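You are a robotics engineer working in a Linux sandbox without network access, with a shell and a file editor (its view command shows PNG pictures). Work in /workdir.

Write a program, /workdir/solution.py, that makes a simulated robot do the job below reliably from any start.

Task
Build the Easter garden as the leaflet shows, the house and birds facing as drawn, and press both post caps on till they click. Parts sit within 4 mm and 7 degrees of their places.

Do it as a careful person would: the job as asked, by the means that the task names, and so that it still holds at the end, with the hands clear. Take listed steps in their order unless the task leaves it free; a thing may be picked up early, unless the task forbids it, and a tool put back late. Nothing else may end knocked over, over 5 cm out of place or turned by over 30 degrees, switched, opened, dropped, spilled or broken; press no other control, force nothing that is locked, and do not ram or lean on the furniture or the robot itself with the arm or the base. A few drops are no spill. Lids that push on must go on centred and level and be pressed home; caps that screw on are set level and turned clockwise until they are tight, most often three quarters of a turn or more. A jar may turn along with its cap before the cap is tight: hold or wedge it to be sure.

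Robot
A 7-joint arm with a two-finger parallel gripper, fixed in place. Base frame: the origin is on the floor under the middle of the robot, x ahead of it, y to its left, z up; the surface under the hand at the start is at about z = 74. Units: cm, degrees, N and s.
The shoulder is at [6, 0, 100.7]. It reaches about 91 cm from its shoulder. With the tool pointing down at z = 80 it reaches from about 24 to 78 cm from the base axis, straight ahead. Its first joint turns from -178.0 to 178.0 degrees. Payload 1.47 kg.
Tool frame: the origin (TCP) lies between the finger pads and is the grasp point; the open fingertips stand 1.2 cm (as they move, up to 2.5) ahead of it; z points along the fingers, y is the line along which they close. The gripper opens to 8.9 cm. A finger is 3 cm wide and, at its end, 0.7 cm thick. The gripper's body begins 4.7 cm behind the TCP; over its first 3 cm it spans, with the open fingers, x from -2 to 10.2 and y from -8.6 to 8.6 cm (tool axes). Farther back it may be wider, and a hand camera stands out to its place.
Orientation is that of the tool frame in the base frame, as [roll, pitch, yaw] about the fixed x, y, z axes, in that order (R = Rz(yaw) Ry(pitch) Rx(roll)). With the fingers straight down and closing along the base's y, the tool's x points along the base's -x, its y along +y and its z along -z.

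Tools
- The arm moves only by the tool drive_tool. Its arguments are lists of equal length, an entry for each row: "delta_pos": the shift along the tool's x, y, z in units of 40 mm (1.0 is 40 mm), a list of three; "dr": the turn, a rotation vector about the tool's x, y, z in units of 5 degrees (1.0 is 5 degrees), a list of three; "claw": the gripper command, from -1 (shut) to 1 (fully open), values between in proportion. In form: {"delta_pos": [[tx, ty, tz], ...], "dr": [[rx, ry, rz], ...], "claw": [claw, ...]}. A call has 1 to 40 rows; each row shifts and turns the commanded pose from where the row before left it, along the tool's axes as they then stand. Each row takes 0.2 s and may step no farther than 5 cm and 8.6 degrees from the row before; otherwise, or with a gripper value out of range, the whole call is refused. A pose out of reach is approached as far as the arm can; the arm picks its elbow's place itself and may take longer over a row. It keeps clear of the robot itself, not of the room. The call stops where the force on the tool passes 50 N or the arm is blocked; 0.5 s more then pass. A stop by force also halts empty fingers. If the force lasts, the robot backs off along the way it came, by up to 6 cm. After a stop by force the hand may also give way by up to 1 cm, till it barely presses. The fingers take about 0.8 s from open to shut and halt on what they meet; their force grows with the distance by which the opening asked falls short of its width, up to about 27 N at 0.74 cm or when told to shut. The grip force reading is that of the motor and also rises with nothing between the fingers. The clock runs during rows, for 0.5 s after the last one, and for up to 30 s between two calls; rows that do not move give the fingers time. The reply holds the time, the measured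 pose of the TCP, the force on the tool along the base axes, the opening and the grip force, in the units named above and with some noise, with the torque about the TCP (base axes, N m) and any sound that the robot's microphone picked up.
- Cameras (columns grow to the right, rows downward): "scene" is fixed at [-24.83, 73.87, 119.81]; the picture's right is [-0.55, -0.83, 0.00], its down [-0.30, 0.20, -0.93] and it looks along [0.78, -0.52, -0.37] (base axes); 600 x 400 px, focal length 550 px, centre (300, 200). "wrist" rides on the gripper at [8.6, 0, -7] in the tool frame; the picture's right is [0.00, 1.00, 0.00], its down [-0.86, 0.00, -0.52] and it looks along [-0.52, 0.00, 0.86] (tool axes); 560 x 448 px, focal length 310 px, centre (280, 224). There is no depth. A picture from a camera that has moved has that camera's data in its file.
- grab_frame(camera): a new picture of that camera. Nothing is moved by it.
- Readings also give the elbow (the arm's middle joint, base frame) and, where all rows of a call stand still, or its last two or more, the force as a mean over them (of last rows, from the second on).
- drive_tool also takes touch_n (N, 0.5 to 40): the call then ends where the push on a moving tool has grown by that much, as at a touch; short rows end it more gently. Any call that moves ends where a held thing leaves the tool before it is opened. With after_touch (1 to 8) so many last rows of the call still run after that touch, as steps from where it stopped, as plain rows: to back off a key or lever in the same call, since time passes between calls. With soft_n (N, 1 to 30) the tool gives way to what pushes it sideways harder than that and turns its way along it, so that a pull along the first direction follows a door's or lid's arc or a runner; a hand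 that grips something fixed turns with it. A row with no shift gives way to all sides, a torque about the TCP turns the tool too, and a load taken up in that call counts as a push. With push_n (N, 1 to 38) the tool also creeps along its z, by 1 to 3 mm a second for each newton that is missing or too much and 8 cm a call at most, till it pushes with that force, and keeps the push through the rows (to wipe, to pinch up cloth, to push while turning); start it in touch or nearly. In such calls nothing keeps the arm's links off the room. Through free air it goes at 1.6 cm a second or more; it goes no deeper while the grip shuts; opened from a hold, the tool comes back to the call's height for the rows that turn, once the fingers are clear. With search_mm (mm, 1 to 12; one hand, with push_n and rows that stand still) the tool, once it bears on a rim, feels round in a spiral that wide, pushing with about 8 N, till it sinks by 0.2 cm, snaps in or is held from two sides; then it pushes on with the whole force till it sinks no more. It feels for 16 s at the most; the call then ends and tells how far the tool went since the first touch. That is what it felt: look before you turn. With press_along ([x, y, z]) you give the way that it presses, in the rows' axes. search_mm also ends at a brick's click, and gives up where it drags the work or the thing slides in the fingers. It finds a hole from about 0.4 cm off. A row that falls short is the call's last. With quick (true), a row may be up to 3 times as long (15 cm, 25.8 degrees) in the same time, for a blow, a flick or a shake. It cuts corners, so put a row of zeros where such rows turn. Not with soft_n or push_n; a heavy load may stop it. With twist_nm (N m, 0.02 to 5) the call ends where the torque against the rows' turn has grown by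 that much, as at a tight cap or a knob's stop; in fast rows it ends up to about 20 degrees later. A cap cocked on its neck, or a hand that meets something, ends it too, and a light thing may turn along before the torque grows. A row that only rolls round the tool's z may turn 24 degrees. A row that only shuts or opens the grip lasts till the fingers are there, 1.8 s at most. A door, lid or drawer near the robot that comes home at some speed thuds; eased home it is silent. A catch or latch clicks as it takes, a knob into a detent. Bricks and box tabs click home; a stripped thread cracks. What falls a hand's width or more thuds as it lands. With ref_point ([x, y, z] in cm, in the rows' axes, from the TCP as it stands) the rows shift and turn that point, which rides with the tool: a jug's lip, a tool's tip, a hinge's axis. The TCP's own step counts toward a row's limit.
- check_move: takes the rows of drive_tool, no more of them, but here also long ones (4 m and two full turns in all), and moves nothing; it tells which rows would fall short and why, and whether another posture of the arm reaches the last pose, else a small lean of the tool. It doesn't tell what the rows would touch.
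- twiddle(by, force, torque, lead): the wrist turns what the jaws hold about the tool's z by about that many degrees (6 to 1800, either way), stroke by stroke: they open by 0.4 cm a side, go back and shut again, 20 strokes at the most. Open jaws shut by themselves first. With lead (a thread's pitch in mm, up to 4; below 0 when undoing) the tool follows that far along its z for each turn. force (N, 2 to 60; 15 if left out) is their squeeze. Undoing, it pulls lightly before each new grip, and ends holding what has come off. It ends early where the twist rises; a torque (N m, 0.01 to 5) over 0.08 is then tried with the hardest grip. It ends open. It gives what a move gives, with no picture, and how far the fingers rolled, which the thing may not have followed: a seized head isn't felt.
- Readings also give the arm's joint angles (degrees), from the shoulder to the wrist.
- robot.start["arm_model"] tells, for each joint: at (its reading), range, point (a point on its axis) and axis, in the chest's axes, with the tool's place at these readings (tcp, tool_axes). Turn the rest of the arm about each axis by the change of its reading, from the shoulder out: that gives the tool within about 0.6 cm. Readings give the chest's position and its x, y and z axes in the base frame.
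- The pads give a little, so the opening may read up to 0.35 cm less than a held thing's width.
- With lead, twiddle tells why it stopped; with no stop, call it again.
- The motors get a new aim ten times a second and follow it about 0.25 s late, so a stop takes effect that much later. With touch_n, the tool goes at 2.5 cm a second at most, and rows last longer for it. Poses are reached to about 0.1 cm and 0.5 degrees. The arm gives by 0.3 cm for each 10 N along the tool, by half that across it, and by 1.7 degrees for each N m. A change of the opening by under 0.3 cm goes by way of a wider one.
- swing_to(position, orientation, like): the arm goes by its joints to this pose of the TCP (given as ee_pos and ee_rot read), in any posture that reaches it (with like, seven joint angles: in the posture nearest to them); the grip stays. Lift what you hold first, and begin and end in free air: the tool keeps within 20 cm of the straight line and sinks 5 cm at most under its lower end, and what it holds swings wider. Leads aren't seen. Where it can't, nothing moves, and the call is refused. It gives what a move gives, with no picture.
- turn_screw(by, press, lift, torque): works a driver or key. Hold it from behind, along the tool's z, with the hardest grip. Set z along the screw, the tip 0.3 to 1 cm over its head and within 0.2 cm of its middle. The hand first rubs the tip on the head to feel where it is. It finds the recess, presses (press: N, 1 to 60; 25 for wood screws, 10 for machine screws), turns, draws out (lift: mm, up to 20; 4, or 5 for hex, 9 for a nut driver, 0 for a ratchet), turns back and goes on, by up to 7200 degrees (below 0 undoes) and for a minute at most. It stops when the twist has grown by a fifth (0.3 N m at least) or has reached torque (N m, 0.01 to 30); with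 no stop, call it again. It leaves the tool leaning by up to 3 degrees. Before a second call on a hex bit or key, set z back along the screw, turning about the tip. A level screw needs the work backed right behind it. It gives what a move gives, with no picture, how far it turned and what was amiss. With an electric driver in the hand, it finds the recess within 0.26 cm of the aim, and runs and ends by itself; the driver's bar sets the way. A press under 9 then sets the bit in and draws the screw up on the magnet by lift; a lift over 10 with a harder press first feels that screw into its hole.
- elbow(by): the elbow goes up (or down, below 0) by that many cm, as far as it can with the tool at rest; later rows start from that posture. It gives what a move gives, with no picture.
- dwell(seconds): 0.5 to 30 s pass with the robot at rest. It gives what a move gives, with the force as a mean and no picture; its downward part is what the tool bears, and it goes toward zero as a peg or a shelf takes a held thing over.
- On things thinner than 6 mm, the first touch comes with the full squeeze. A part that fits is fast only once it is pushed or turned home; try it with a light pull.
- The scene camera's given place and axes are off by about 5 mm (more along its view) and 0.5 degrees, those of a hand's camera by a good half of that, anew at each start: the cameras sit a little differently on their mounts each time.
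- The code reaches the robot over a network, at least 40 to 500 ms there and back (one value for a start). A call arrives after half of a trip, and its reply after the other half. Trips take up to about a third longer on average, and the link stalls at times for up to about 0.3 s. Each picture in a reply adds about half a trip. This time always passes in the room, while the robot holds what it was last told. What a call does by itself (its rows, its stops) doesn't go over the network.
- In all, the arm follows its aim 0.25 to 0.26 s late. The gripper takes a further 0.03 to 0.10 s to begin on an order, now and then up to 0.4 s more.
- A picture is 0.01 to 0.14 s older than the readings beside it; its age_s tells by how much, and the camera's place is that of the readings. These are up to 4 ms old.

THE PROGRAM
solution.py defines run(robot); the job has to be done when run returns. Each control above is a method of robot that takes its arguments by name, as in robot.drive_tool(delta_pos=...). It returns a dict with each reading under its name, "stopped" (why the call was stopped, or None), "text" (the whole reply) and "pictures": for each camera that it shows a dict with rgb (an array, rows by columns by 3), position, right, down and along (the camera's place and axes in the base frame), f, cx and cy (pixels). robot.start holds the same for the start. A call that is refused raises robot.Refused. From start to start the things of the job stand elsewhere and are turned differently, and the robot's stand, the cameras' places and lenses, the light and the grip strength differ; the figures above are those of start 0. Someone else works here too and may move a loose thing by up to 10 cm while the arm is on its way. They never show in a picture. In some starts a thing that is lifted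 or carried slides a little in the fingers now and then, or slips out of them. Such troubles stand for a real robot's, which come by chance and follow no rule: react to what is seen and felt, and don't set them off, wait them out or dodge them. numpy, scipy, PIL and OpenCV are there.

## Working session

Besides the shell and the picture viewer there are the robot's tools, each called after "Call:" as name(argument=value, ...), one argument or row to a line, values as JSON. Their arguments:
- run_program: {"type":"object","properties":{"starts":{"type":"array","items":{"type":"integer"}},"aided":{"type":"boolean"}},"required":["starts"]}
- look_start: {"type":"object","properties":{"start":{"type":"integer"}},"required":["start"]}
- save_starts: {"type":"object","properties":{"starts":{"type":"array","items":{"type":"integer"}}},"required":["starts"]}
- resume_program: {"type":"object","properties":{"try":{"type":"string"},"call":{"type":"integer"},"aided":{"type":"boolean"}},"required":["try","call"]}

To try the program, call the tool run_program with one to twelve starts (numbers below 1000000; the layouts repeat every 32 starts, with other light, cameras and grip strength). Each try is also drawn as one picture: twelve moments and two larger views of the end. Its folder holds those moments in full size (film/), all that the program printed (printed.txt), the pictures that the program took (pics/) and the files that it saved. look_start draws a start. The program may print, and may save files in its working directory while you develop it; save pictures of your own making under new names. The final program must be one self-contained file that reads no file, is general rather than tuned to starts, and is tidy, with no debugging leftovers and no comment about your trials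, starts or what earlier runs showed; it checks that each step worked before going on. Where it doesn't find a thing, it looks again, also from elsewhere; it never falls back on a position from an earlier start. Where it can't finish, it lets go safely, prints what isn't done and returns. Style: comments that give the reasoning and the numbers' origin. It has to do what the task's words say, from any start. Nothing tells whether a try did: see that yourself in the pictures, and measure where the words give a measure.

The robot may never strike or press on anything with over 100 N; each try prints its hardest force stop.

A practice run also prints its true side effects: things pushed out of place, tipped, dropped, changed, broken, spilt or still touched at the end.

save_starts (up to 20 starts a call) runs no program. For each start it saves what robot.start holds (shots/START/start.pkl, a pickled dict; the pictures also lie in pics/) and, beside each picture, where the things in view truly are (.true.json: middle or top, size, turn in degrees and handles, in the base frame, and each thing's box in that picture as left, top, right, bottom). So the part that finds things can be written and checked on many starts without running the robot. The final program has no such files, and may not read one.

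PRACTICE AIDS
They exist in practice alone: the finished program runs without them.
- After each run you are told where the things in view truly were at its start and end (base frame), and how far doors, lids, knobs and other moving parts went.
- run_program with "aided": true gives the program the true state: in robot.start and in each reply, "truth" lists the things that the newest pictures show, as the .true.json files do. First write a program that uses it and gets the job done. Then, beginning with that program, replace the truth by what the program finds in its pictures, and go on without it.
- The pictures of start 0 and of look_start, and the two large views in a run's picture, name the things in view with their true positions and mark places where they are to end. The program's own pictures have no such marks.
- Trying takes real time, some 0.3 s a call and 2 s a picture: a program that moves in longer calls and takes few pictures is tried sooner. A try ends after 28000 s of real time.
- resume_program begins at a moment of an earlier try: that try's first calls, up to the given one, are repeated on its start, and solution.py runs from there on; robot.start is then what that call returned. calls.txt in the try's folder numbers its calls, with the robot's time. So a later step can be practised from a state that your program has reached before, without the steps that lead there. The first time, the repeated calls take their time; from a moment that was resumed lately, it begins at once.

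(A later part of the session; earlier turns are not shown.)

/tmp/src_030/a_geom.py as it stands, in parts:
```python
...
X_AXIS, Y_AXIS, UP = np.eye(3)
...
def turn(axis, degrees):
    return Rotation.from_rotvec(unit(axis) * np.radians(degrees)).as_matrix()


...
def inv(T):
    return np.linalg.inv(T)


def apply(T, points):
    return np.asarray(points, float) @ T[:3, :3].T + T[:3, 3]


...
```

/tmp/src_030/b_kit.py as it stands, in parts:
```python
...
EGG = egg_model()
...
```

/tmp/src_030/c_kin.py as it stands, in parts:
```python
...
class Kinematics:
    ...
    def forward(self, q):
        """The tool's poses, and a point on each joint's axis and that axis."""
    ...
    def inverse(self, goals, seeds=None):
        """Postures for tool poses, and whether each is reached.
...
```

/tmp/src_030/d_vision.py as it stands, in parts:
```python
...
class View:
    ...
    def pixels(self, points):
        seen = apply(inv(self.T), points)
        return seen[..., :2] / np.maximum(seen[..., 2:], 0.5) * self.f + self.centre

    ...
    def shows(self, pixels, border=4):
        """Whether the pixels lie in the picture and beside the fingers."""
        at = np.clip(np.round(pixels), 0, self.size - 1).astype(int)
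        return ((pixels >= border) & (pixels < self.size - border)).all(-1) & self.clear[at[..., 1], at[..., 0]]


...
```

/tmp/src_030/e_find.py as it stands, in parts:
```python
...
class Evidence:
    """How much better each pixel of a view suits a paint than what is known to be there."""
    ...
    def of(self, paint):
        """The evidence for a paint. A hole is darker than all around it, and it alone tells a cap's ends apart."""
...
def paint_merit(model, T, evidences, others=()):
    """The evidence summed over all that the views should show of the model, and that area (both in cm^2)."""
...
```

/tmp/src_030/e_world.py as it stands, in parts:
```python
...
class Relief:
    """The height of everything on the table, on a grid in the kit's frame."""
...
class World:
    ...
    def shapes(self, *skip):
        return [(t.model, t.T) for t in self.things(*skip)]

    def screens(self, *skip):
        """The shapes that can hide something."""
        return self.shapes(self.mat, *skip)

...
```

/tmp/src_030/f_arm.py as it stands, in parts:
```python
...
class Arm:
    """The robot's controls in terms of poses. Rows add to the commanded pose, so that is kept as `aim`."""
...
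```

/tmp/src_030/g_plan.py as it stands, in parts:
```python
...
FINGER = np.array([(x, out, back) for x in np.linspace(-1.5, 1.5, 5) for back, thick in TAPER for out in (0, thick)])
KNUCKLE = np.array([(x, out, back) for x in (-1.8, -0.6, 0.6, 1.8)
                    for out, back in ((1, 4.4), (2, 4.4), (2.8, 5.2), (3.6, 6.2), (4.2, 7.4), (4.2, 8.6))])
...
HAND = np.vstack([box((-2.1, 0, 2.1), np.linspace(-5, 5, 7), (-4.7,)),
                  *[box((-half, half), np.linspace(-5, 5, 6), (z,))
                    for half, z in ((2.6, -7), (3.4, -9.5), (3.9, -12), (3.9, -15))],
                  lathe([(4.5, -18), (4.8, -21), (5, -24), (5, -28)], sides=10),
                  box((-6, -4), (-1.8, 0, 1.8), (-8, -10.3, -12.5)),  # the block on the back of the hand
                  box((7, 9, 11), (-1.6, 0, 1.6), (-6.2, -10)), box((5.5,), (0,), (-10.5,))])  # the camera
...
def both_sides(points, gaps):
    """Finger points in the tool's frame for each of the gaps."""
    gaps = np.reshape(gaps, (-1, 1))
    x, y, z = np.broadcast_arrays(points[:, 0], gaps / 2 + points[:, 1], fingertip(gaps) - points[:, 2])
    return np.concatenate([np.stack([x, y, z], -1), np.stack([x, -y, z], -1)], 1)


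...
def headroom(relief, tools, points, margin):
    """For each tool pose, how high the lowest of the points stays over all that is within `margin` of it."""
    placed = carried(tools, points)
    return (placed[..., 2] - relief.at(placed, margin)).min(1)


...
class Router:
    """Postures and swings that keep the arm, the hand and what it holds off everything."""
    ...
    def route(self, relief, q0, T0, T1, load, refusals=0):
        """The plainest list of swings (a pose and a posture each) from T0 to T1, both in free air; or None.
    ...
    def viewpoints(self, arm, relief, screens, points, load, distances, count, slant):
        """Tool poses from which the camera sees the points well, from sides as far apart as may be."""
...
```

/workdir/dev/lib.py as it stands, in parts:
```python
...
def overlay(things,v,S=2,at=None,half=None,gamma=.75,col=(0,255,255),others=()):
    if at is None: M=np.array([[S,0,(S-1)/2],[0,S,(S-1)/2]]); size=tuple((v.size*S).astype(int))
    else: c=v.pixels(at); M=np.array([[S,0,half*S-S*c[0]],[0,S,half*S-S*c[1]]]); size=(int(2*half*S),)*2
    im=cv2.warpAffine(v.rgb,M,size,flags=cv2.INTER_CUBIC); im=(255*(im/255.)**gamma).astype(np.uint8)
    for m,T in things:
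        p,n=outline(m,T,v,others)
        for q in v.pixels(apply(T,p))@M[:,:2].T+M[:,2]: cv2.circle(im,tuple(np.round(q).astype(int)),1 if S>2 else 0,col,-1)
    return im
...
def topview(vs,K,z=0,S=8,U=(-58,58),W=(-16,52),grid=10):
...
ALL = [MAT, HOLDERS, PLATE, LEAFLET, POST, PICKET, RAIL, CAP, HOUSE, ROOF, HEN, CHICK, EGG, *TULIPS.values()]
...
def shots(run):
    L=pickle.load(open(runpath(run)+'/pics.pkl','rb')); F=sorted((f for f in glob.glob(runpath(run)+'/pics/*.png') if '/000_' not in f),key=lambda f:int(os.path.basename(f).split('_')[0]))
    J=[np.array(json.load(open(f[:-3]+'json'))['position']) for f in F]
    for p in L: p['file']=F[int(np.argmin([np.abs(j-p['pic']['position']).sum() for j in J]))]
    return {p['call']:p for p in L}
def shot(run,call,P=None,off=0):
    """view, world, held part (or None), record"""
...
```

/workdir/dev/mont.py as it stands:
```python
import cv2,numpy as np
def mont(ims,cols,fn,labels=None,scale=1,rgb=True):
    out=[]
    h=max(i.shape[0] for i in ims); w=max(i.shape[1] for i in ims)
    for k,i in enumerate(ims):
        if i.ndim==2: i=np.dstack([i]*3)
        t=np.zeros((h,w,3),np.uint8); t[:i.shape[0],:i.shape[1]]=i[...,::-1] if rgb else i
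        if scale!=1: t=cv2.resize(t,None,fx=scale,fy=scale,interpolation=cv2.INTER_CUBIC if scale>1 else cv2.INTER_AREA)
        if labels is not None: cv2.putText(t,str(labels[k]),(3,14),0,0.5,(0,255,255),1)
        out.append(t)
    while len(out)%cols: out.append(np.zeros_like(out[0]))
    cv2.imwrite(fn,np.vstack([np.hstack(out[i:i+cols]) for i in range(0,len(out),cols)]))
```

View /workdir/runs/030_start40/film.png

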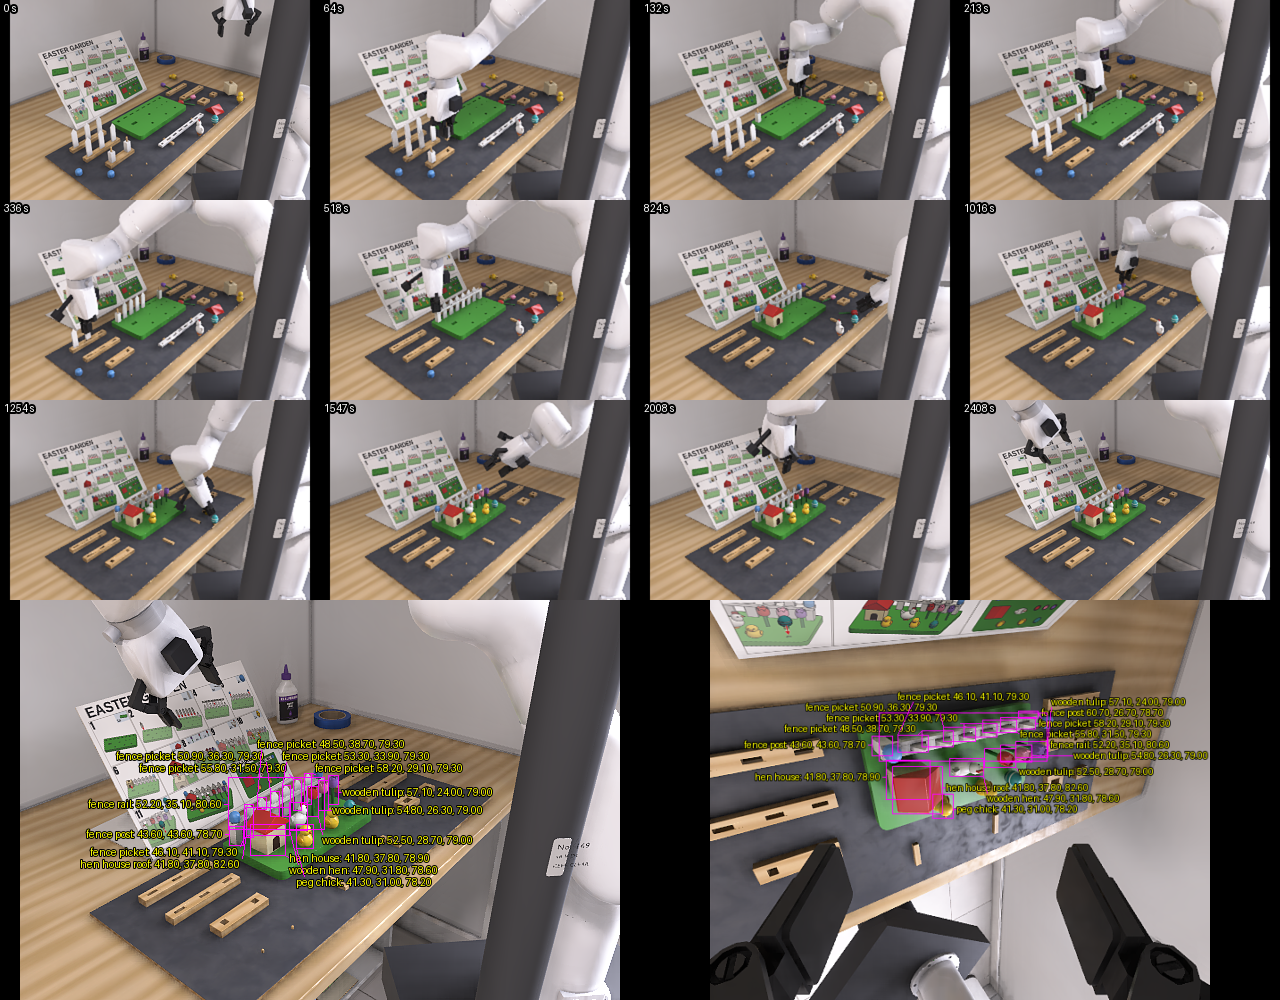

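```bash
cd /workdir/dev; cat mc.py | head -40; cat > t86.py <<'E'
from lib import *
import glob
class Un(pickle.Unpickler):
    def persistent_load(self, i): return None if i == 'relief' else globals()[i] if isinstance(i, str) else ALL[i]
st=Un(open(sorted(glob.glob('/workdir/runs/030_start40/state14*.pkl'))[-1],'rb')).load()
kin=st['kin']; R=Router(kin)
P=shots('30s40')
for a,bs in ((1474,(1465,1467,1469,1463)),(1535,(1533,1465,1469))):
    v,W,_,p=shot('30s40',a,P); K=W.kit; relief=Relief(K,W.shapes(),8.0)
    load=np.vstack([HAND,both_sides(FINGER,8.88)[0],both_sides(KNUCKLE,8.88)[0]])
    q0=kin.inverse(p['T'])[0][0]
    print('shoulder',apply(inv(K),kin.shoulder),'q0',q0.round(0))
    for b in bs:
        T1=P[b]['T']; sw=R.route(relief,q0,p['T'],T1,load)
        print(a,b,len(sw))
        qa=q0
        for T,q in sw[:1]:
            path=np.linspace(qa,q,13); tools,J,_=kin.forward(path); print('  q1',q.round(0))
            for t,j in zip(tools,J):
                pts=apply(inv(K)@t,load); print('    ',(inv(K)@t)[:3,3].round(0),'max x,y',pts[:,:2].max(0).round(0),'head',headroom(relief,t[None],load,1.5).round(1),headroom(relief,t[None],load,4).round(1),'wrist',apply(inv(K),j[5]).round(0))
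            qa=q
E
OMP_NUM_THREADS=1 python3 -W ignore t86.py 2>&1 | head -70
```

```text
"""Monte-Carlo of dropped parts: mc.py SEED0 SEED1"""
import sys,os
os.environ['LOGNAME_']=f'/tmp/mc_log_{sys.argv[1]}.txt'
exec(open('mock.py').read())
import io
PATHS=sorted(glob.glob('../runs/013_start*/state00.pkl')+glob.glob('../runs/01[4-7]_start*/state002[0-5].pkl'))
def drop(model,relief,at,rng):
    pts=np.vstack([model.skin,model.aspects[1].reshape(-1,3)[::5]])-model.balance
    def h(R,xy):
        p=pts@R.T; p[:,:2]+=xy; return (relief.at(p)-p[:,2]).max()
    R=model.settled(Rotation.random(1,rng).as_matrix()[0]); xy=at[:2]; z=h(R,xy)
    if model is RAIL: R=turn(UP,np.degrees(np.arctan2(*STATE['job'].world.kit[1::-1,0]))+rng.normal(0,15)); z=h(R,xy)
    for k in range(1500):
        s=rng.choice([1,.3]); R1=Rotation.from_rotvec(rng.normal(0,.06*s*(.3 if model is RAIL else 1),3)).as_matrix()@R; d=rng.normal(0,.12*s,2); z1=h(R1,xy+d)
        if z1<z-.12*np.linalg.norm(d): R,xy,z=R1,xy+d,z1
    return pose(np.r_[xy,z]-R@model.balance,R)
def setup(seed):
    rng=np.random.default_rng(seed)
    while True:
        path=PATHS[rng.integers(len(PATHS))]; job=start(path); W=job.world
        if all(p.T is not None for p in W.parts): break
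    job.steps=leaflet_steps(); k=int(rng.integers(20)); used=[]
    for st in job.steps[:k+1]:
        st.part=[p for p in W.parts if p.model is st.model and p not in used][0]; used.append(st.part); seat=st.seats(W.plate)[0]
        if st.index<k: st.seat=seat; st.part.T,st.part.carrier=seat.T,W.plate
    part=st.part; t=rng.random(); at=(1-t)*part.T[:3,3]+t*seat.T[:3,3]+rng.normal(0,3,3)
    part.T=part.carrier=None; relief=Relief(W.kit,W.shapes()); part.T=drop(part.model,relief,at,rng)
    job.steps=job.steps[:max(i for i,x in enumerate(job.steps) if x.model is st.model)+1]; job.arm.clicks=0
    return job,st,path
if __name__=='__main__':
    mockify(); hook_all(); Builder.inspect=lambda s:None; Builder.MOVES=6
    for seed in range(int(sys.argv[1]),int(sys.argv[2])):
        job,st,path=setup(seed); part=st.part; where=kitp(part.T,part.model); t=time.time(); buf=io.StringIO(); log('#### seed',seed); risks=[]
        pk=Fitter.pick
        def pick(p,m,v): risks.append(f"{'R'*m.rough}{m.risk:.0f}{'' if p is part else p.name[:3]}"); return pk(job,p,m,v)
        job.pick=pick
        with contextlib.redirect_stdout(buf):
            try:
                while (s:=next((s for s in job.steps if not job.is_done(s)),None)) and s.moves<6 and buf.getvalue().count('\n')<2: job.attempt('The '+NAMES[s.model],job.work_on,s)
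            except Exception: print(traceback.format_exc()[-900:])
shoulder [ -7.807 -36.703  26.157] q0 [ -3.  41.  -4.  59. -22.  64.  15.]
1474 1465 3
  q1 [ -3.  48.  -4.  34. -20.  81.   9.]
     [53.  3. 27.] max x,y [60. 12.] head [15.3] [15.3] wrist [37.  0. 46.]
     [54.  3. 27.] max x,y [60. 12.] head [16.] [16.] wrist [37.  1. 47.]
     [54.  3. 28.] max x,y [60. 12.] head [16.7] [16.7] wrist [37.  1. 48.]
     [54.  3. 29.] max x,y [60. 12.] head [17.4] [17.4] wrist [37.  1. 48.]
     [54.  3. 29.] max x,y [60. 12.] head [18.1] [18.1] wrist [37.  1. 49.]
     [54.  3. 30.] max x,y [60. 12.] head [18.7] [18.7] wrist [37.  1. 50.]
     [54.  3. 31.] max x,y [60. 12.] head [19.4] [19.4] wrist [37.  1. 50.]
     [54.  3. 31.] max x,y [60. 12.] head [20.1] [20.1] wrist [37.  1. 51.]
     [54.  3. 32.] max x,y [60. 12.] head [20.7] [20.7] wrist [37.  1. 52.]
     [54.  3. 33.] max x,y [60. 12.] head [21.4] [21.4] wrist [37.  1. 52.]
     [54.  3. 33.] max x,y [60. 12.] head [22.] [22.] wrist [37.  1. 53.]
     [54.  3. 34.] max x,y [60. 12.] head [22.6] [22.6] wrist [37.  1. 53.]
     [53.  3. 35.] max x,y [60. 12.] head [23.3] [23.3] wrist [37.  1. 54.]
1474 1467 6
  q1 [ -3.  42.  -4.  50. -21.  71.  12.]
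     [53.  3. 27.] max x,y [60. 12.] head [15.3] [15.3] wrist [37.  0. 46.]
     [53.  3. 27.] max x,y [60. 12.] head [15.6] [15.6] wrist [37.  0. 47.]
     [53.  3. 27.] max x,y [60. 12.] head [15.9] [15.9] wrist [37.  0. 47.]
     [53.  3. 28.] max x,y [60. 12.] head [16.3] [16.3] wrist [37.  1. 47.]
     [53.  3. 28.] max x,y [60. 12.] head [16.6] [16.6] wrist [37.  1. 48.]
     [53.  3. 28.] max x,y [60. 12.] head [16.9] [16.9] wrist [37.  1. 48.]
     [53.  3. 29.] max x,y [60. 12.] head [17.3] [17.3] wrist [37.  1. 48.]
     [53.  3. 29.] max x,y [60. 12.] head [17.6] [17.6] wrist [37.  1. 49.]
     [53.  3. 29.] max x,y [60. 12.] head [17.9] [17.9] wrist [37.  1. 49.]
     [53.  3. 30.] max x,y [60. 12.] head [18.3] [18.3] wrist [37.  1. 49.]
     [53.  3. 30.] max x,y [60. 12.] head [18.6] [18.6] wrist [37.  1. 50.]
     [53.  3. 30.] max x,y [60. 12.] head [18.9] [18.9] wrist [37.  1. 50.]
     [53.  3. 31.] max x,y [60. 12.] head [19.3] [19.3] wrist [37.  1. 50.]
1474 1469 4
  q1 [ -3.  42.  -4.  50. -21.  71.  12.]
     [53.  3. 27.] max x,y [60. 12.] head [15.3] [15.3] wrist [37.  0. 46.]
     [53.  3. 27.] max x,y [60. 12.] head [15.6] [15.6] wrist [37.  0. 47.]
     [53.  3. 27.] max x,y [60. 12.] head [15.9] [15.9] wrist [37.  0. 47.]
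     [53.  3. 28.] max x,y [60. 12.] head [16.3] [16.3] wrist [37.  1. 47.]
     [53.  3. 28.] max x,y [60. 12.] head [16.6] [16.6] wrist [37.  1. 48.]
     [53.  3. 28.] max x,y [60. 12.] head [16.9] [16.9] wrist [37.  1. 48.]
     [53.  3. 29.] max x,y [60. 12.] head [17.3] [17.3] wrist [37.  1. 48.]
     [53.  3. 29.] max x,y [60. 12.] head [17.6] [17.6] wrist [37.  1. 49.]
     [53.  3. 29.] max x,y [60. 12.] head [17.9] [17.9] wrist [37.  1. 49.]
     [53.  3. 30.] max x,y [60. 12.] head [18.3] [18.3] wrist [37.  1. 49.]
     [53.  3. 30.] max x,y [60. 12.] head [18.6] [18.6] wrist [37.  1. 50.]
     [53.  3. 30.] max x,y [60. 12.] head [18.9] [18.9] wrist [37.  1. 50.]
     [53.  3. 31.] max x,y [60. 12.] head [19.3] [19.3] wrist [37.  1. 50.]
1474 1463 1
  q1 [ 69.  -3.  -0. 123.  19.  44.  64.]
     [53.  3. 27.] max x,y [60. 12.] head [15.3] [15.3] wrist [37.  0. 46.]
     [47.  9. 26.] max x,y [54. 18.] head [15.5] [15.5] wrist [32.  4. 47.]
     [40. 15. 26.] max x,y [47. 22.] head [15.9] [15.9] wrist [27.  7. 47.]
     [32. 19. 26.] max x,y [40. 26.] head [16.2] [16.2] wrist [21.  9. 47.]
     [25. 22. 26.] max x,y [32. 29.] head [16.6] [16.6] wrist [15. 11. 48.]
     [16. 24. 26.] max x,y [25. 30.] head [16.2] [16.2] wrist [10. 11. 48.]
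     [ 8. 25. 26.] max x,y [17. 31.] head [15.3] [15.2] wrist [ 4. 11. 48.]
     [ 0. 24. 26.] max x,y [10. 30.] head [14.8] [14.8] wrist [-1. 10. 48.]
     [-7. 23. 26.] max x,y [ 3. 29.] head [14.8] [13.7] wrist [-7.  9. 47.]
     [-14.  21.  25.] max x,y [-4. 27.] head [13.5] [13.3] wrist [-11.   7.  47.]
     [-21.  17.  25.] max x,y [-10.  24.] head [14.3] [14.3] wrist [-16.   4.  47.]
     [-27.  13.  25.] max x,y [-15.  20.] head [13.7] [13.7] wrist [-20.   1.  46.]
     [-32.   9.  24.] max x,y [-18.  16.] head [13.] [13.] wrist [-23.  -3.  45.]
shoulder [ -7.807 -36.703  26.157] q0 [ -2.  38.  -4.  64. -23.  62.  17.]
1535 1533 1
  q1 [ 97.  22.  -2.  86. -21.  66.  20.]
     [52.  3. 27.] max x,y [58. 12.] head [15.3] [15.3] wrist [36.  0. 46.]
     [45. 11. 27.] max x,y [51. 20.] head [15.3] [15.3] wrist [30.  6. 47.]
     [37. 17. 27.] max x,y [42. 26.] head [15.3] [15.3] wrist [23. 10. 47.]
     [29. 23. 26.] max x,y [34. 32.] head [15.2] [15.2] wrist [16. 14. 47.]
     [19. 26. 26.] max x,y [25. 36.] head [15.2] [15.2] wrist [ 8. 16. 47.]
     [10. 29. 26.] max x,y [16. 39.] head [14.2] [7.4] wrist [ 0. 18. 47.]
```

```bash
cd /workdir/dev; cat > t87.py <<'E'
from lib import *
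import glob
class Un(pickle.Unpickler):
    def persistent_load(self, i): return None if i == 'relief' else globals()[i] if isinstance(i, str) else ALL[i]
st=Un(open(sorted(glob.glob('/workdir/runs/030_start40/state14*.pkl'))[-1],'rb')).load()
kin=st['kin']; R=Router(kin)
P=shots('30s40')
for a in (1474,1535):
    v,W,_,p=shot('30s40',a,P); K=W.kit; relief=Relief(K,W.shapes(),8.0)
    load=np.vstack([HAND,both_sides(FINGER,8.88)[0],both_sides(KNUCKLE,8.88)[0]])
    arm=Arm.__new__(Arm); arm.camera=st['camera']; arm.q=kin.inverse(P[max(k for k in P if k<a)]['T'])[0][0]
    ax=p['T']@arm.camera; ax=ax[:3,:3]@turn(X_AXIS,10); eye=(p['T']@arm.camera)[:3,3]
    for d in (32,38):
        tgt=eye+d*ax[:,2]; print(a,'target',apply(inv(K),tgt).round(1))
        if abs(apply(inv(K),tgt)[2])<5:
          for T in R.viewpoints(arm,relief,W.screens(),tgt[None],load,(32,38),3,25):
            print('    ',(inv(K)@T)[:3,3].round(1),'max x',apply(inv(K)@T,load)[:,0].max().round(1))
ims=[]
runs=['30s32','30s34','30s35','30s37','30s40','30s41','30s42','30s43']
for r in runs:
    P=shots(r); ks=[k for k in sorted(P) if k<30 and P[k]['cam']=='wrist' and P[k]['snap']]
    vs=[shot(r,k,P) for k in ks]; K=vs[-1][1].kit
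    for v in vs: v[0].mount=vs[-1][0].mount
    ims.append(topview([v[0] for v in vs],K,-.6,3,(-85,85),(-20,70)))
mont(ims,4,'../v/a.png',runs)
E
OMP_NUM_THREADS=1 python3 -W ignore t87.py 2>&1 | head -70
```

```text
1474 target [61.7 -1.2  5.5]
1474 target [62.6 -3.  -0.1]
     [54.4  1.5 20.9] max x 60.8
     [ 63.2 -17.   18.2] max x 73.4
     [50.4 -8.9 18.5] max x 54.3
1535 target [60.7 -1.1  5.6]
1535 target [61.6 -3.   0. ]
     [53.3  1.5 21. ] max x 59.8
     [ 62.3 -16.9  18.3] max x 72.5
     [49.4 -8.9 18.6] max x 53.4
```

View /workdir/v/a.png

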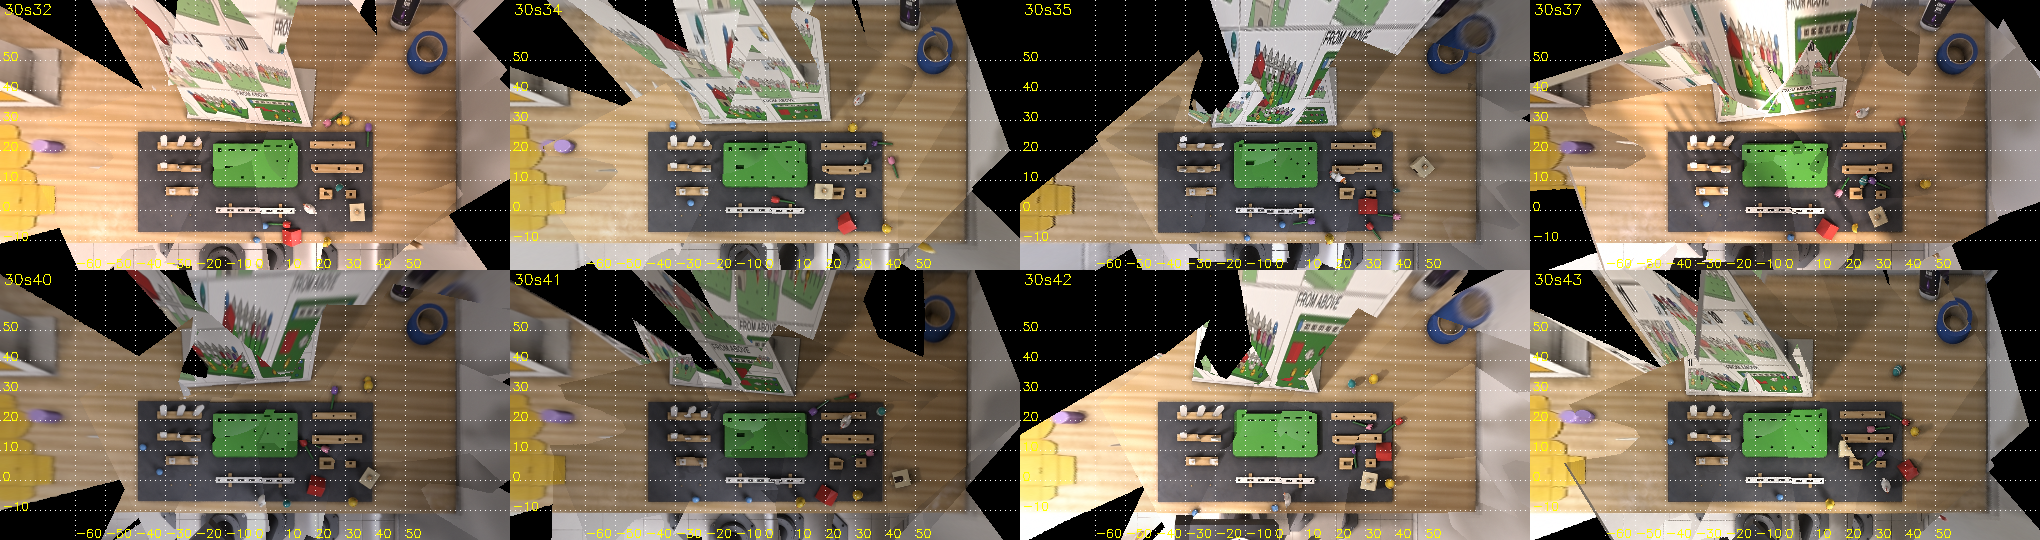

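```bash
cd /workdir/dev; python3 -W ignore sumlog.py 30s41 | cut -c1-220 | head -70; grep -n "egg" ../runs/030_start41/log.txt | head -30 | cut -c1-200
```

```text
## 30s41
 identify -> house NONE identify -> egg NONE search house identify -> house NONE search egg identify -> egg NONE identify -> egg NONE !!search it is nowhere to be seen
82/189s 0 post#0 [plate c0.0 w1.60 l0/0]rr.
107/226s 1 post#0 [plate c0.1 w1.60 l0/0]rr.
133/268s 2 picket#0 [plate c0.0 w0.50 l0/0]r R(0.23,-0.05,0.16;1,s0). !!insert it meets something on its way down recover holding
166/318s 2 picket#1 [none] [R mat c0.8 w7.80 l0/0]
194/355s 2 picket#2 [plate c14.0 w1.80 l38/52] R(0.20,0.00,0.13;2,s-0)r.
225/402s 3 picket#0 [plate c0.0 w0.50 l0/0]rr.
253/445s 4 picket#0 [plate c0.0 w0.50 l0/0]rr......
292/518s 5 picket#0 [plate c0.0 w0.50 l0/0]rr.
318/565s 6 picket#0 [plate c0.1 w0.50 l0/0]rr.
344/612s 7 picket#0 [plate c0.3 w0.50 l10/10]rr. inspect all
379/672s 8 rail#0 [plate c1.1 w1.70 l0/0]r R(-0.05,0.03,0.17;-1,s-0).
402/716s 9 cap#0 [plate c1.4 w2.02 l10/10]rr.
433/763s 10 cap#0 [plate c2.6 w2.02 l0/0]rr.
463/824s 11 house#0 [mat c6.8 w4.80 l6/6]r
491/915s 11 house#1 [plate c2.8 w4.80 l58/32] R(-0.17,0.01,0.10;-0,s-0)r...
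537/988s 12 roof#0 [plate c0.4 w4.80 l0/0]rr.^
569/1040s 13 red tulip#0 [none] [R mat c4.2 w2.72 l40/40]
599/1078s 13 red tulip#1 [plate c5.2 w2.15 l30/53]rr.
628/1123s 14 pink tulip#0 [mat c10.3 w2.15 l2/2]r
653/1171s 14 pink tulip#1 [plate c4.2 w2.15 l50/33] R(-0.06,-0.20,-0.04;-0,s-0)r.
683/1244s 15 purple tulip#0 [mat c15.6 w2.15 l10/12] !!pick the fingers didn't get it
701/1286s 15 purple tulip#1 [R mat c1.3 w2.55 l15/15]
731/1339s 15 purple tulip#2 [plate c7.0 w2.15 l30/53] R(0.05,-0.29,0.04;-0,s0) replan nowr.
762/1378s 16 hen#0 [plate c1.7 w2.60 l10/10]r R(-0.17,0.01,0.14;-0,s0).^.
812/1451s 17 chick#0 [plate c1.8 w2.90 l20/20]rr...
854/1522s 18 chick#0 [plate c1.8 w2.90 l20/20]rr..
893/1577s 19 egg#0 search egg identify -> egg NONE identify -> egg NONE !!search it is nowhere to be seen
919/1605s 19 egg#1 search egg identify -> egg NONE identify -> egg NONE !!search it is nowhere to be seen
945/1636s 19 egg#2 search egg identify -> egg NONE !!search it is nowhere to be seen
965/1655s 19 egg#3 search egg identify -> egg NONE identify -> egg NONE identify -> egg NONE !!search it is nowhere to be seen
997/1693s 19 egg#4 search egg identify -> egg NONE !!search it is nowhere to be seen
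1017/1714s 19 egg#5 search egg identify -> egg NONE identify -> egg NONE !!search it is nowhere to be seen
1043/1745s 19 egg#6 search egg identify -> egg NONE identify -> egg NONE identify -> egg NONE !!search it is nowhere to be seen
1075/1776s 19 egg#7 search egg identify -> egg NONE identify -> egg NONE !!search it is nowhere to be seen
1101/1802s 19 egg#8 search egg identify -> egg NONE !!search it is nowhere to be seen
1121/1818s 19 egg#9 search egg identify -> egg NONE !!search it is nowhere to be seen
1141/1837s 19 egg#10 search egg identify -> egg NONE !!search it is nowhere to be seen
1161/1856s 19 egg#11 search egg identify -> egg NONE identify -> egg NONE !!search it is nowhere to be seen
1187/1884s 19 egg#12 search egg identify -> egg NONE identify -> egg NONE !!search it is nowhere to be seen
1213/1908s 19 egg#13 search egg identify -> egg NONE identify -> egg NONE !!search it is nowhere to be seen
1239/1934s 19 egg#14 search egg [plate c2.7 w2.60 l30/30] R(-0.15,-0.00,0.15;-1,s23) replan nowr. inspect all standing -> post 0.33 n4 [0.06 0.0 standing -> purple tulip None n4 [
1299/2008s 0 post#1 identify -> post NONE search post identify -> post NONE identify -> post NONE identify -> post NONE identify -> post NONE identify -> post NONE !!search it is nowhere to be seen
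1354/2067s 0 post#2 search post identify -> post NONE identify -> post NONE identify -> post NONE identify -> post NONE !!search it is nowhere to be seen
1393/2107s 0 post#3 search post identify -> post NONE identify -> post NONE identify -> post NONE identify -> post NONE !!search it is nowhere to be seen
1432/2148s 0 post#4 search post identify -> post NONE identify -> post NONE identify -> post NONE identify -> post NONE !!search it is nowhere to be seen
1472/2184s 0 post#5 search post identify -> post NONE identify -> post NONE identify -> post NONE !!search it is nowhere to be seen
1504/2222s 0 post#6 search post identify -> post NONE identify -> post NONE identify -> post NONE identify -> post NONE !!search it is nowhere to be seen
1543/2258s 0 post#7 search post identify -> post NONE !!search it is nowhere to be seen
1563/2276s 0 post#8 search post identify -> post NONE identify -> post NONE identify -> post NONE identify -> post NONE !!search it is nowhere to be seen
1602/2318s 0 post#9 search post identify -> post NONE identify -> post NONE identify -> post NONE identify -> post NONE !!search it is nowhere to be seen
1641/2358s 0 post#10 search post identify -> post NONE identify -> post NONE !!search it is nowhere to be seen
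1668/2386s 0 post#11 search post identify -> post NONE identify -> post NONE identify -> post NONE identify -> post NONE !!search it is nowhere to be seen
1706/2422s 0 post#12 search post identify -> post NONE !!search it is nowhere to be seen
1726/2440s 0 post#13 search post identify -> post NONE !!search it is nowhere to be seen
1746/2458s 0 post#14 search post identify -> post NONE identify -> post NONE identify -> post NONE !!search it is nowhere to be seen
1780/2492s 0 post#15 search post identify -> post NONE identify -> post NONE identify -> post NONE !!search it is nowhere to be seen
1812/2523s 0 post#16 search post identify -> post NONE identify -> post NONE identify -> post NONE identify -> post NONE !!search it is nowhere to be seen
1850/2567s 0 post#17 search post identify -> post NONE identify -> post NONE !!search it is nowhere to be seen
1876/2592s 0 post#18 search post identify -> post NONE identify -> post NONE identify -> post NONE identify -> post NONE !!search it is nowhere to be seen
1917/2628s 0 post#19 search post identify -> post NONE identify -> post NONE identify -> post NONE identify -> post NONE !!search it is nowhere to be seen
end 2666s
6:[  24    93]   identify -> egg NONE
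15:[  53   160]   search egg
16:[  76   182]     identify -> egg NONE
17:[  82   189]     identify -> egg NONE
329:[ 893  1577] work_on ==== 19 egg move 0
330:[ 893  1577]   search egg
331:[ 913  1597]     identify -> egg NONE
332:[ 919  1605]     identify -> egg NONE
335:[ 919  1605] work_on ==== 19 egg move 1
336:[ 919  1605]   search egg
337:[ 939  1626]     identify -> egg NONE
338:[ 945  1636]     identify -> egg NONE
341:[ 945  1636] work_on ==== 19 egg move 2
342:[ 945  1636]   search egg
343:[ 965  1654]     identify -> egg NONE
346:[ 965  1655] work_on ==== 19 egg move 3
347:[ 965  1655]   search egg
348:[ 985  1677]     identify -> egg NONE
349:[ 991  1686]     identify -> egg NONE
350:[ 997  1693]     identify -> egg NONE
353:[ 997  1693] work_on ==== 19 egg move 4
354:[ 997  1693]   search egg
355:[1017  1714]     identify -> egg NONE
358:[1017  1714] work_on ==== 19 egg move 5
359:[1017  1714]   search egg
360:[1037  1737]     identify -> egg NONE
361:[1043  1745]     identify -> egg NONE
364:[1043  1745] work_on ==== 19 egg move 6
365:[1043  1745]   search egg
366:[1063  1764]     identify -> egg NONE
```

```bash
cd /workdir/dev; cat bench.py; cat both.sh; cat ed.py
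```

```text
# bench.py TAG PARTOF2 : phantom (false) and removed-part (true) searches on recorded views
from lib import *
RUNS='25s17 25s18 25s19 25s20 25s21 25s22 21s8 21s10 21s11 21s12 21s15 21s16 20s3 20s5 20s13 20s14 19s1 19s2 18s0 18s4 17s6 17s9 16s7'.split()
def scout(W):
    s=Scout.__new__(Scout); s.world=W; s.rng=np.random.default_rng(0); return s
def kp(W,T,m): A=inv(W.kit)@T; return f"{apply(A,m.middle).round(1)} tilt {angle(A[:3,2],UP):.0f}"
def txt(W,s,m): return 'none' if s is None else f"{kp(W,s.T,m)} sup {s.support:.2f} paint {s.paint:.2f} area {s.area:.1f} merit {s.merit:.0f}"
def survey(run):
    P=shots(run); ks=sorted(P); first=[k for k in ks if P[k]['snap'] and all(t[2] is not None for t in P[k]['snap']['things'])][0]
    v,W,_,p=shot(run,first,P); vs=[]
    for k in [k for k in ks if k<min(first,26) and P[k]['cam']=='wrist']:
        P[k]['mount']=p['mount']; vs.append(shot(run,k,P)[0])
    return W,vs
if __name__=='__main__':
  half=int(sys.argv[1]); mode=sys.argv[2]
  for run in RUNS[half::2]:
    W,vs=survey(run); S=scout(W)
    if 'F' in mode:
      for m in (PICKET,POST,HOUSE,HEN,EGG,CAP,CHICK):
        for name,views in (('all',vs[-7:]),('three',vs[1:4])):
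            if name=='three' and m not in (PICKET,POST): continue
            ph=Thing('x',m); t=time.time(); s=S.identify(ph,views); print('F',run,NAMES[m],name,txt(W,s,m),f'{time.time()-t:.1f}s',flush=True)
    if 'T' in mode:
      for part in [W.parts[k] for k in (0,2,7)]+W.parts[9:]:
        T0,c=part.T,part.carrier; part.T=None; t=time.time(); s=S.identify(part,vs)
        print('T',run,part.name.replace(' ','_'),'OK' if s and differ(part.model,s.T,T0)[0]<1.2 else 'MISS',txt(W,s,part.model),f'{time.time()-t:.1f}s',flush=True); part.T=T0
#!/bin/bash
# both.sh OUT script args
o=$1; s=$2; shift 2; export OMP_NUM_THREADS=1
timeout 560 python3 -W ignore $s 0 "$@" > /tmp/b0.txt 2>&1 & timeout 560 python3 -W ignore $s 1 "$@" > /tmp/b1.txt 2>&1; wait; cat /tmp/b0.txt /tmp/b1.txt > $o
def sub(f, a, b, n=1):
    p='/workdir/src/'+f; s=open(p).read()
    assert s.count(a)>=1, (f, a[:60])
    assert n is None or s.count(a)==n, (f, a[:60], s.count(a))
    open(p,'w').write(s.replace(a,b))
```

```bash
cd /workdir/dev; grep -n "egg" ../runs/030_start41/log.txt | sed -n '60,75p' | cut -c1-200; cat > t88.py <<'E'
from lib import *
P=shots('30s41')
k0=[k for k in sorted(P) if k>1239 and P[k]['snap']['things'][4+14][2] is not None][0]
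v,W,_,p=shot('30s41',k0,P); egg=[t for t in W.parts if t.model is EGG][0]; T=egg.T; print(k0,apply(inv(W.kit)@T,EGG.middle),W.tint)
ims=[];lab=[]
for k in [k for k in sorted(P) if 5<k<25 or 893<k<=945 or 1239<k<k0+8]:
    v,W,_,p=shot('30s41',k,P)
    if W is None: continue
    c=v.pixels(apply(T,EGG.core.middle))
    if not v.shows(c,15): continue
    e=Evidence(v,W,[t for t in W.parts if t.model is EGG]); x,y=c.round().astype(int); w=(slice(y-4,y+5),slice(x-4,x+5))
    a,b=e.chroma[0][w],e.chroma[1][w]
    pm=paint_merit(EGG,T,[e])
    print(k,'rgb',np.median(v.rgb[w].reshape(-1,3),0),'hue',np.degrees(np.arctan2(np.median(b),np.median(a))).round()%360,'sat',np.median(np.hypot(a,b)).round(2),'lev',np.exp(np.median(e.brightness[w])).round(2),'ev',np.median(e.of('teal')[w]).round(1),'known',np.median(e.known[w]).round(1),'pm',np.round(pm,1))
    im=overlay([],v,5,apply(T,EGG.core.middle),30); ev=np.uint8(np.clip(128+42*e.of('teal'),0,255)); M=np.array([[5,0,150-5*c[0]],[0,5,150-5*c[1]]])
    ims+=[im,np.dstack([cv2.warpAffine(ev,M,(300,300))]*3)]; lab+=[str(k),'']
mont(ims[:24],8,'../v/a.png',lab[:24])
E
OMP_NUM_THREADS=1 python3 -W ignore t88.py
```

```text
412:[1259  1951]     identify -> egg [37.41 22.72  2.3 ] tilt 0 yaw 2 sup 0.83 paint 0.3 area 38.0 merit 106.8
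413:[1265  1957]   identify -> egg [37.39 22.73  2.31] tilt 0 yaw 4 sup 0.76 paint 0.4 area 20.4 merit 54.6
425:[1290  1994]   standing -> egg -0.03 n1 [-0.04 -0.02 -0.03] turn 0.5
447:[1299  2008]   standing -> egg -0.0 n4 [-0.01 -0.01 -0.  ] turn 0.8
1261 [37.412 22.716  2.301] [0.983 0.974 1.04 ]
20 rgb [33. 70. 66.] hue 166.0 sat 0.47 lev 1.66 ev 1.0 known -2.5 pm [-3.6  7.3]
22 rgb [36. 81. 78.] hue 168.0 sat 0.55 lev 1.87 ev 1.2 known -2.5 pm [1.1 6. ]
24 rgb [32. 72. 69.] hue 169.0 sat 0.56 lev 1.75 ev 1.4 known -2.5 pm [-0.2  8.2]
897 rgb [57. 69. 63.] hue 131.0 sat 0.18 lev 1.31 ev -1.7 known -2.5 pm [-15.1   9.8]
903 rgb [29. 68. 66.] hue 169.0 sat 0.56 lev 1.62 ev 1.2 known -2.5 pm [1.1 8.4]
905 rgb [41. 88. 84.] hue 169.0 sat 0.53 lev 1.9 ev 1.2 known -2.5 pm [2.  5.7]
907 rgb [39. 85. 80.] hue 168.0 sat 0.53 lev 1.82 ev 1.2 known -2.5 pm [1.8 7.6]
915 rgb [35. 79. 76.] hue 169.0 sat 0.56 lev 1.83 ev 1.4 known -2.5 pm [0.5 6. ]
917 rgb [34. 66. 62.] hue 165.0 sat 0.41 lev 1.6 ev 1.1 known -2.5 pm [-1.1  7.5]
919 rgb [34. 74. 71.] hue 168.0 sat 0.52 lev 1.69 ev 1.4 known -2.5 pm [0.9 7.5]
929 rgb [33. 72. 69.] hue 168.0 sat 0.52 lev 1.59 ev 1.4 known -2.5 pm [0.3 8.5]
931 rgb [35. 77. 74.] hue 169.0 sat 0.54 lev 1.81 ev 1.4 known -2.5 pm [1.8 5.6]
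933 rgb [36. 79. 75.] hue 168.0 sat 0.54 lev 1.84 ev 1.2 known -2.5 pm [2.1 7.2]
941 rgb [31. 73. 69.] hue 169.0 sat 0.57 lev 1.83 ev 1.3 known -2.5 pm [1.2 6.1]
943 rgb [27. 55. 53.] hue 166.0 sat 0.47 lev 1.51 ev 0.7 known -2.5 pm [-2.   7.5]
945 rgb [27. 62. 60.] hue 170.0 sat 0.56 lev 1.51 ev 1.5 known -2.5 pm [2.1 7.5]
1249 rgb [31. 67. 64.] hue 169.0 sat 0.55 lev 1.61 ev 1.3 known -2.5 pm [1.4 9.1]
1251 rgb [39. 86. 84.] hue 169.0 sat 0.55 lev 1.84 ev 1.4 known -2.5 pm [2.5 6. ]
1253 rgb [36. 81. 78.] hue 169.0 sat 0.56 lev 1.9 ev 1.2 known -2.5 pm [4.1 8.5]
1261 rgb [33. 78. 75.] hue 170.0 sat 0.57 lev 1.7 ev 1.4 known -2.5 pm [3.4 6.6]
1263 rgb [24. 54. 52.] hue 170.0 sat 0.57 lev 1.33 ev 1.4 known -2.5 pm [3.5 7.6]
1265 rgb [35. 80. 76.] hue 168.0 sat 0.57 lev 1.77 ev 1.1 known -2.5 pm [1.5 6.2]
1268 rgb [33. 75. 72.] hue 168.0 sat 0.56 lev 1.94 ev 1.0 known -2.5 pm [6.5 7.6]
```

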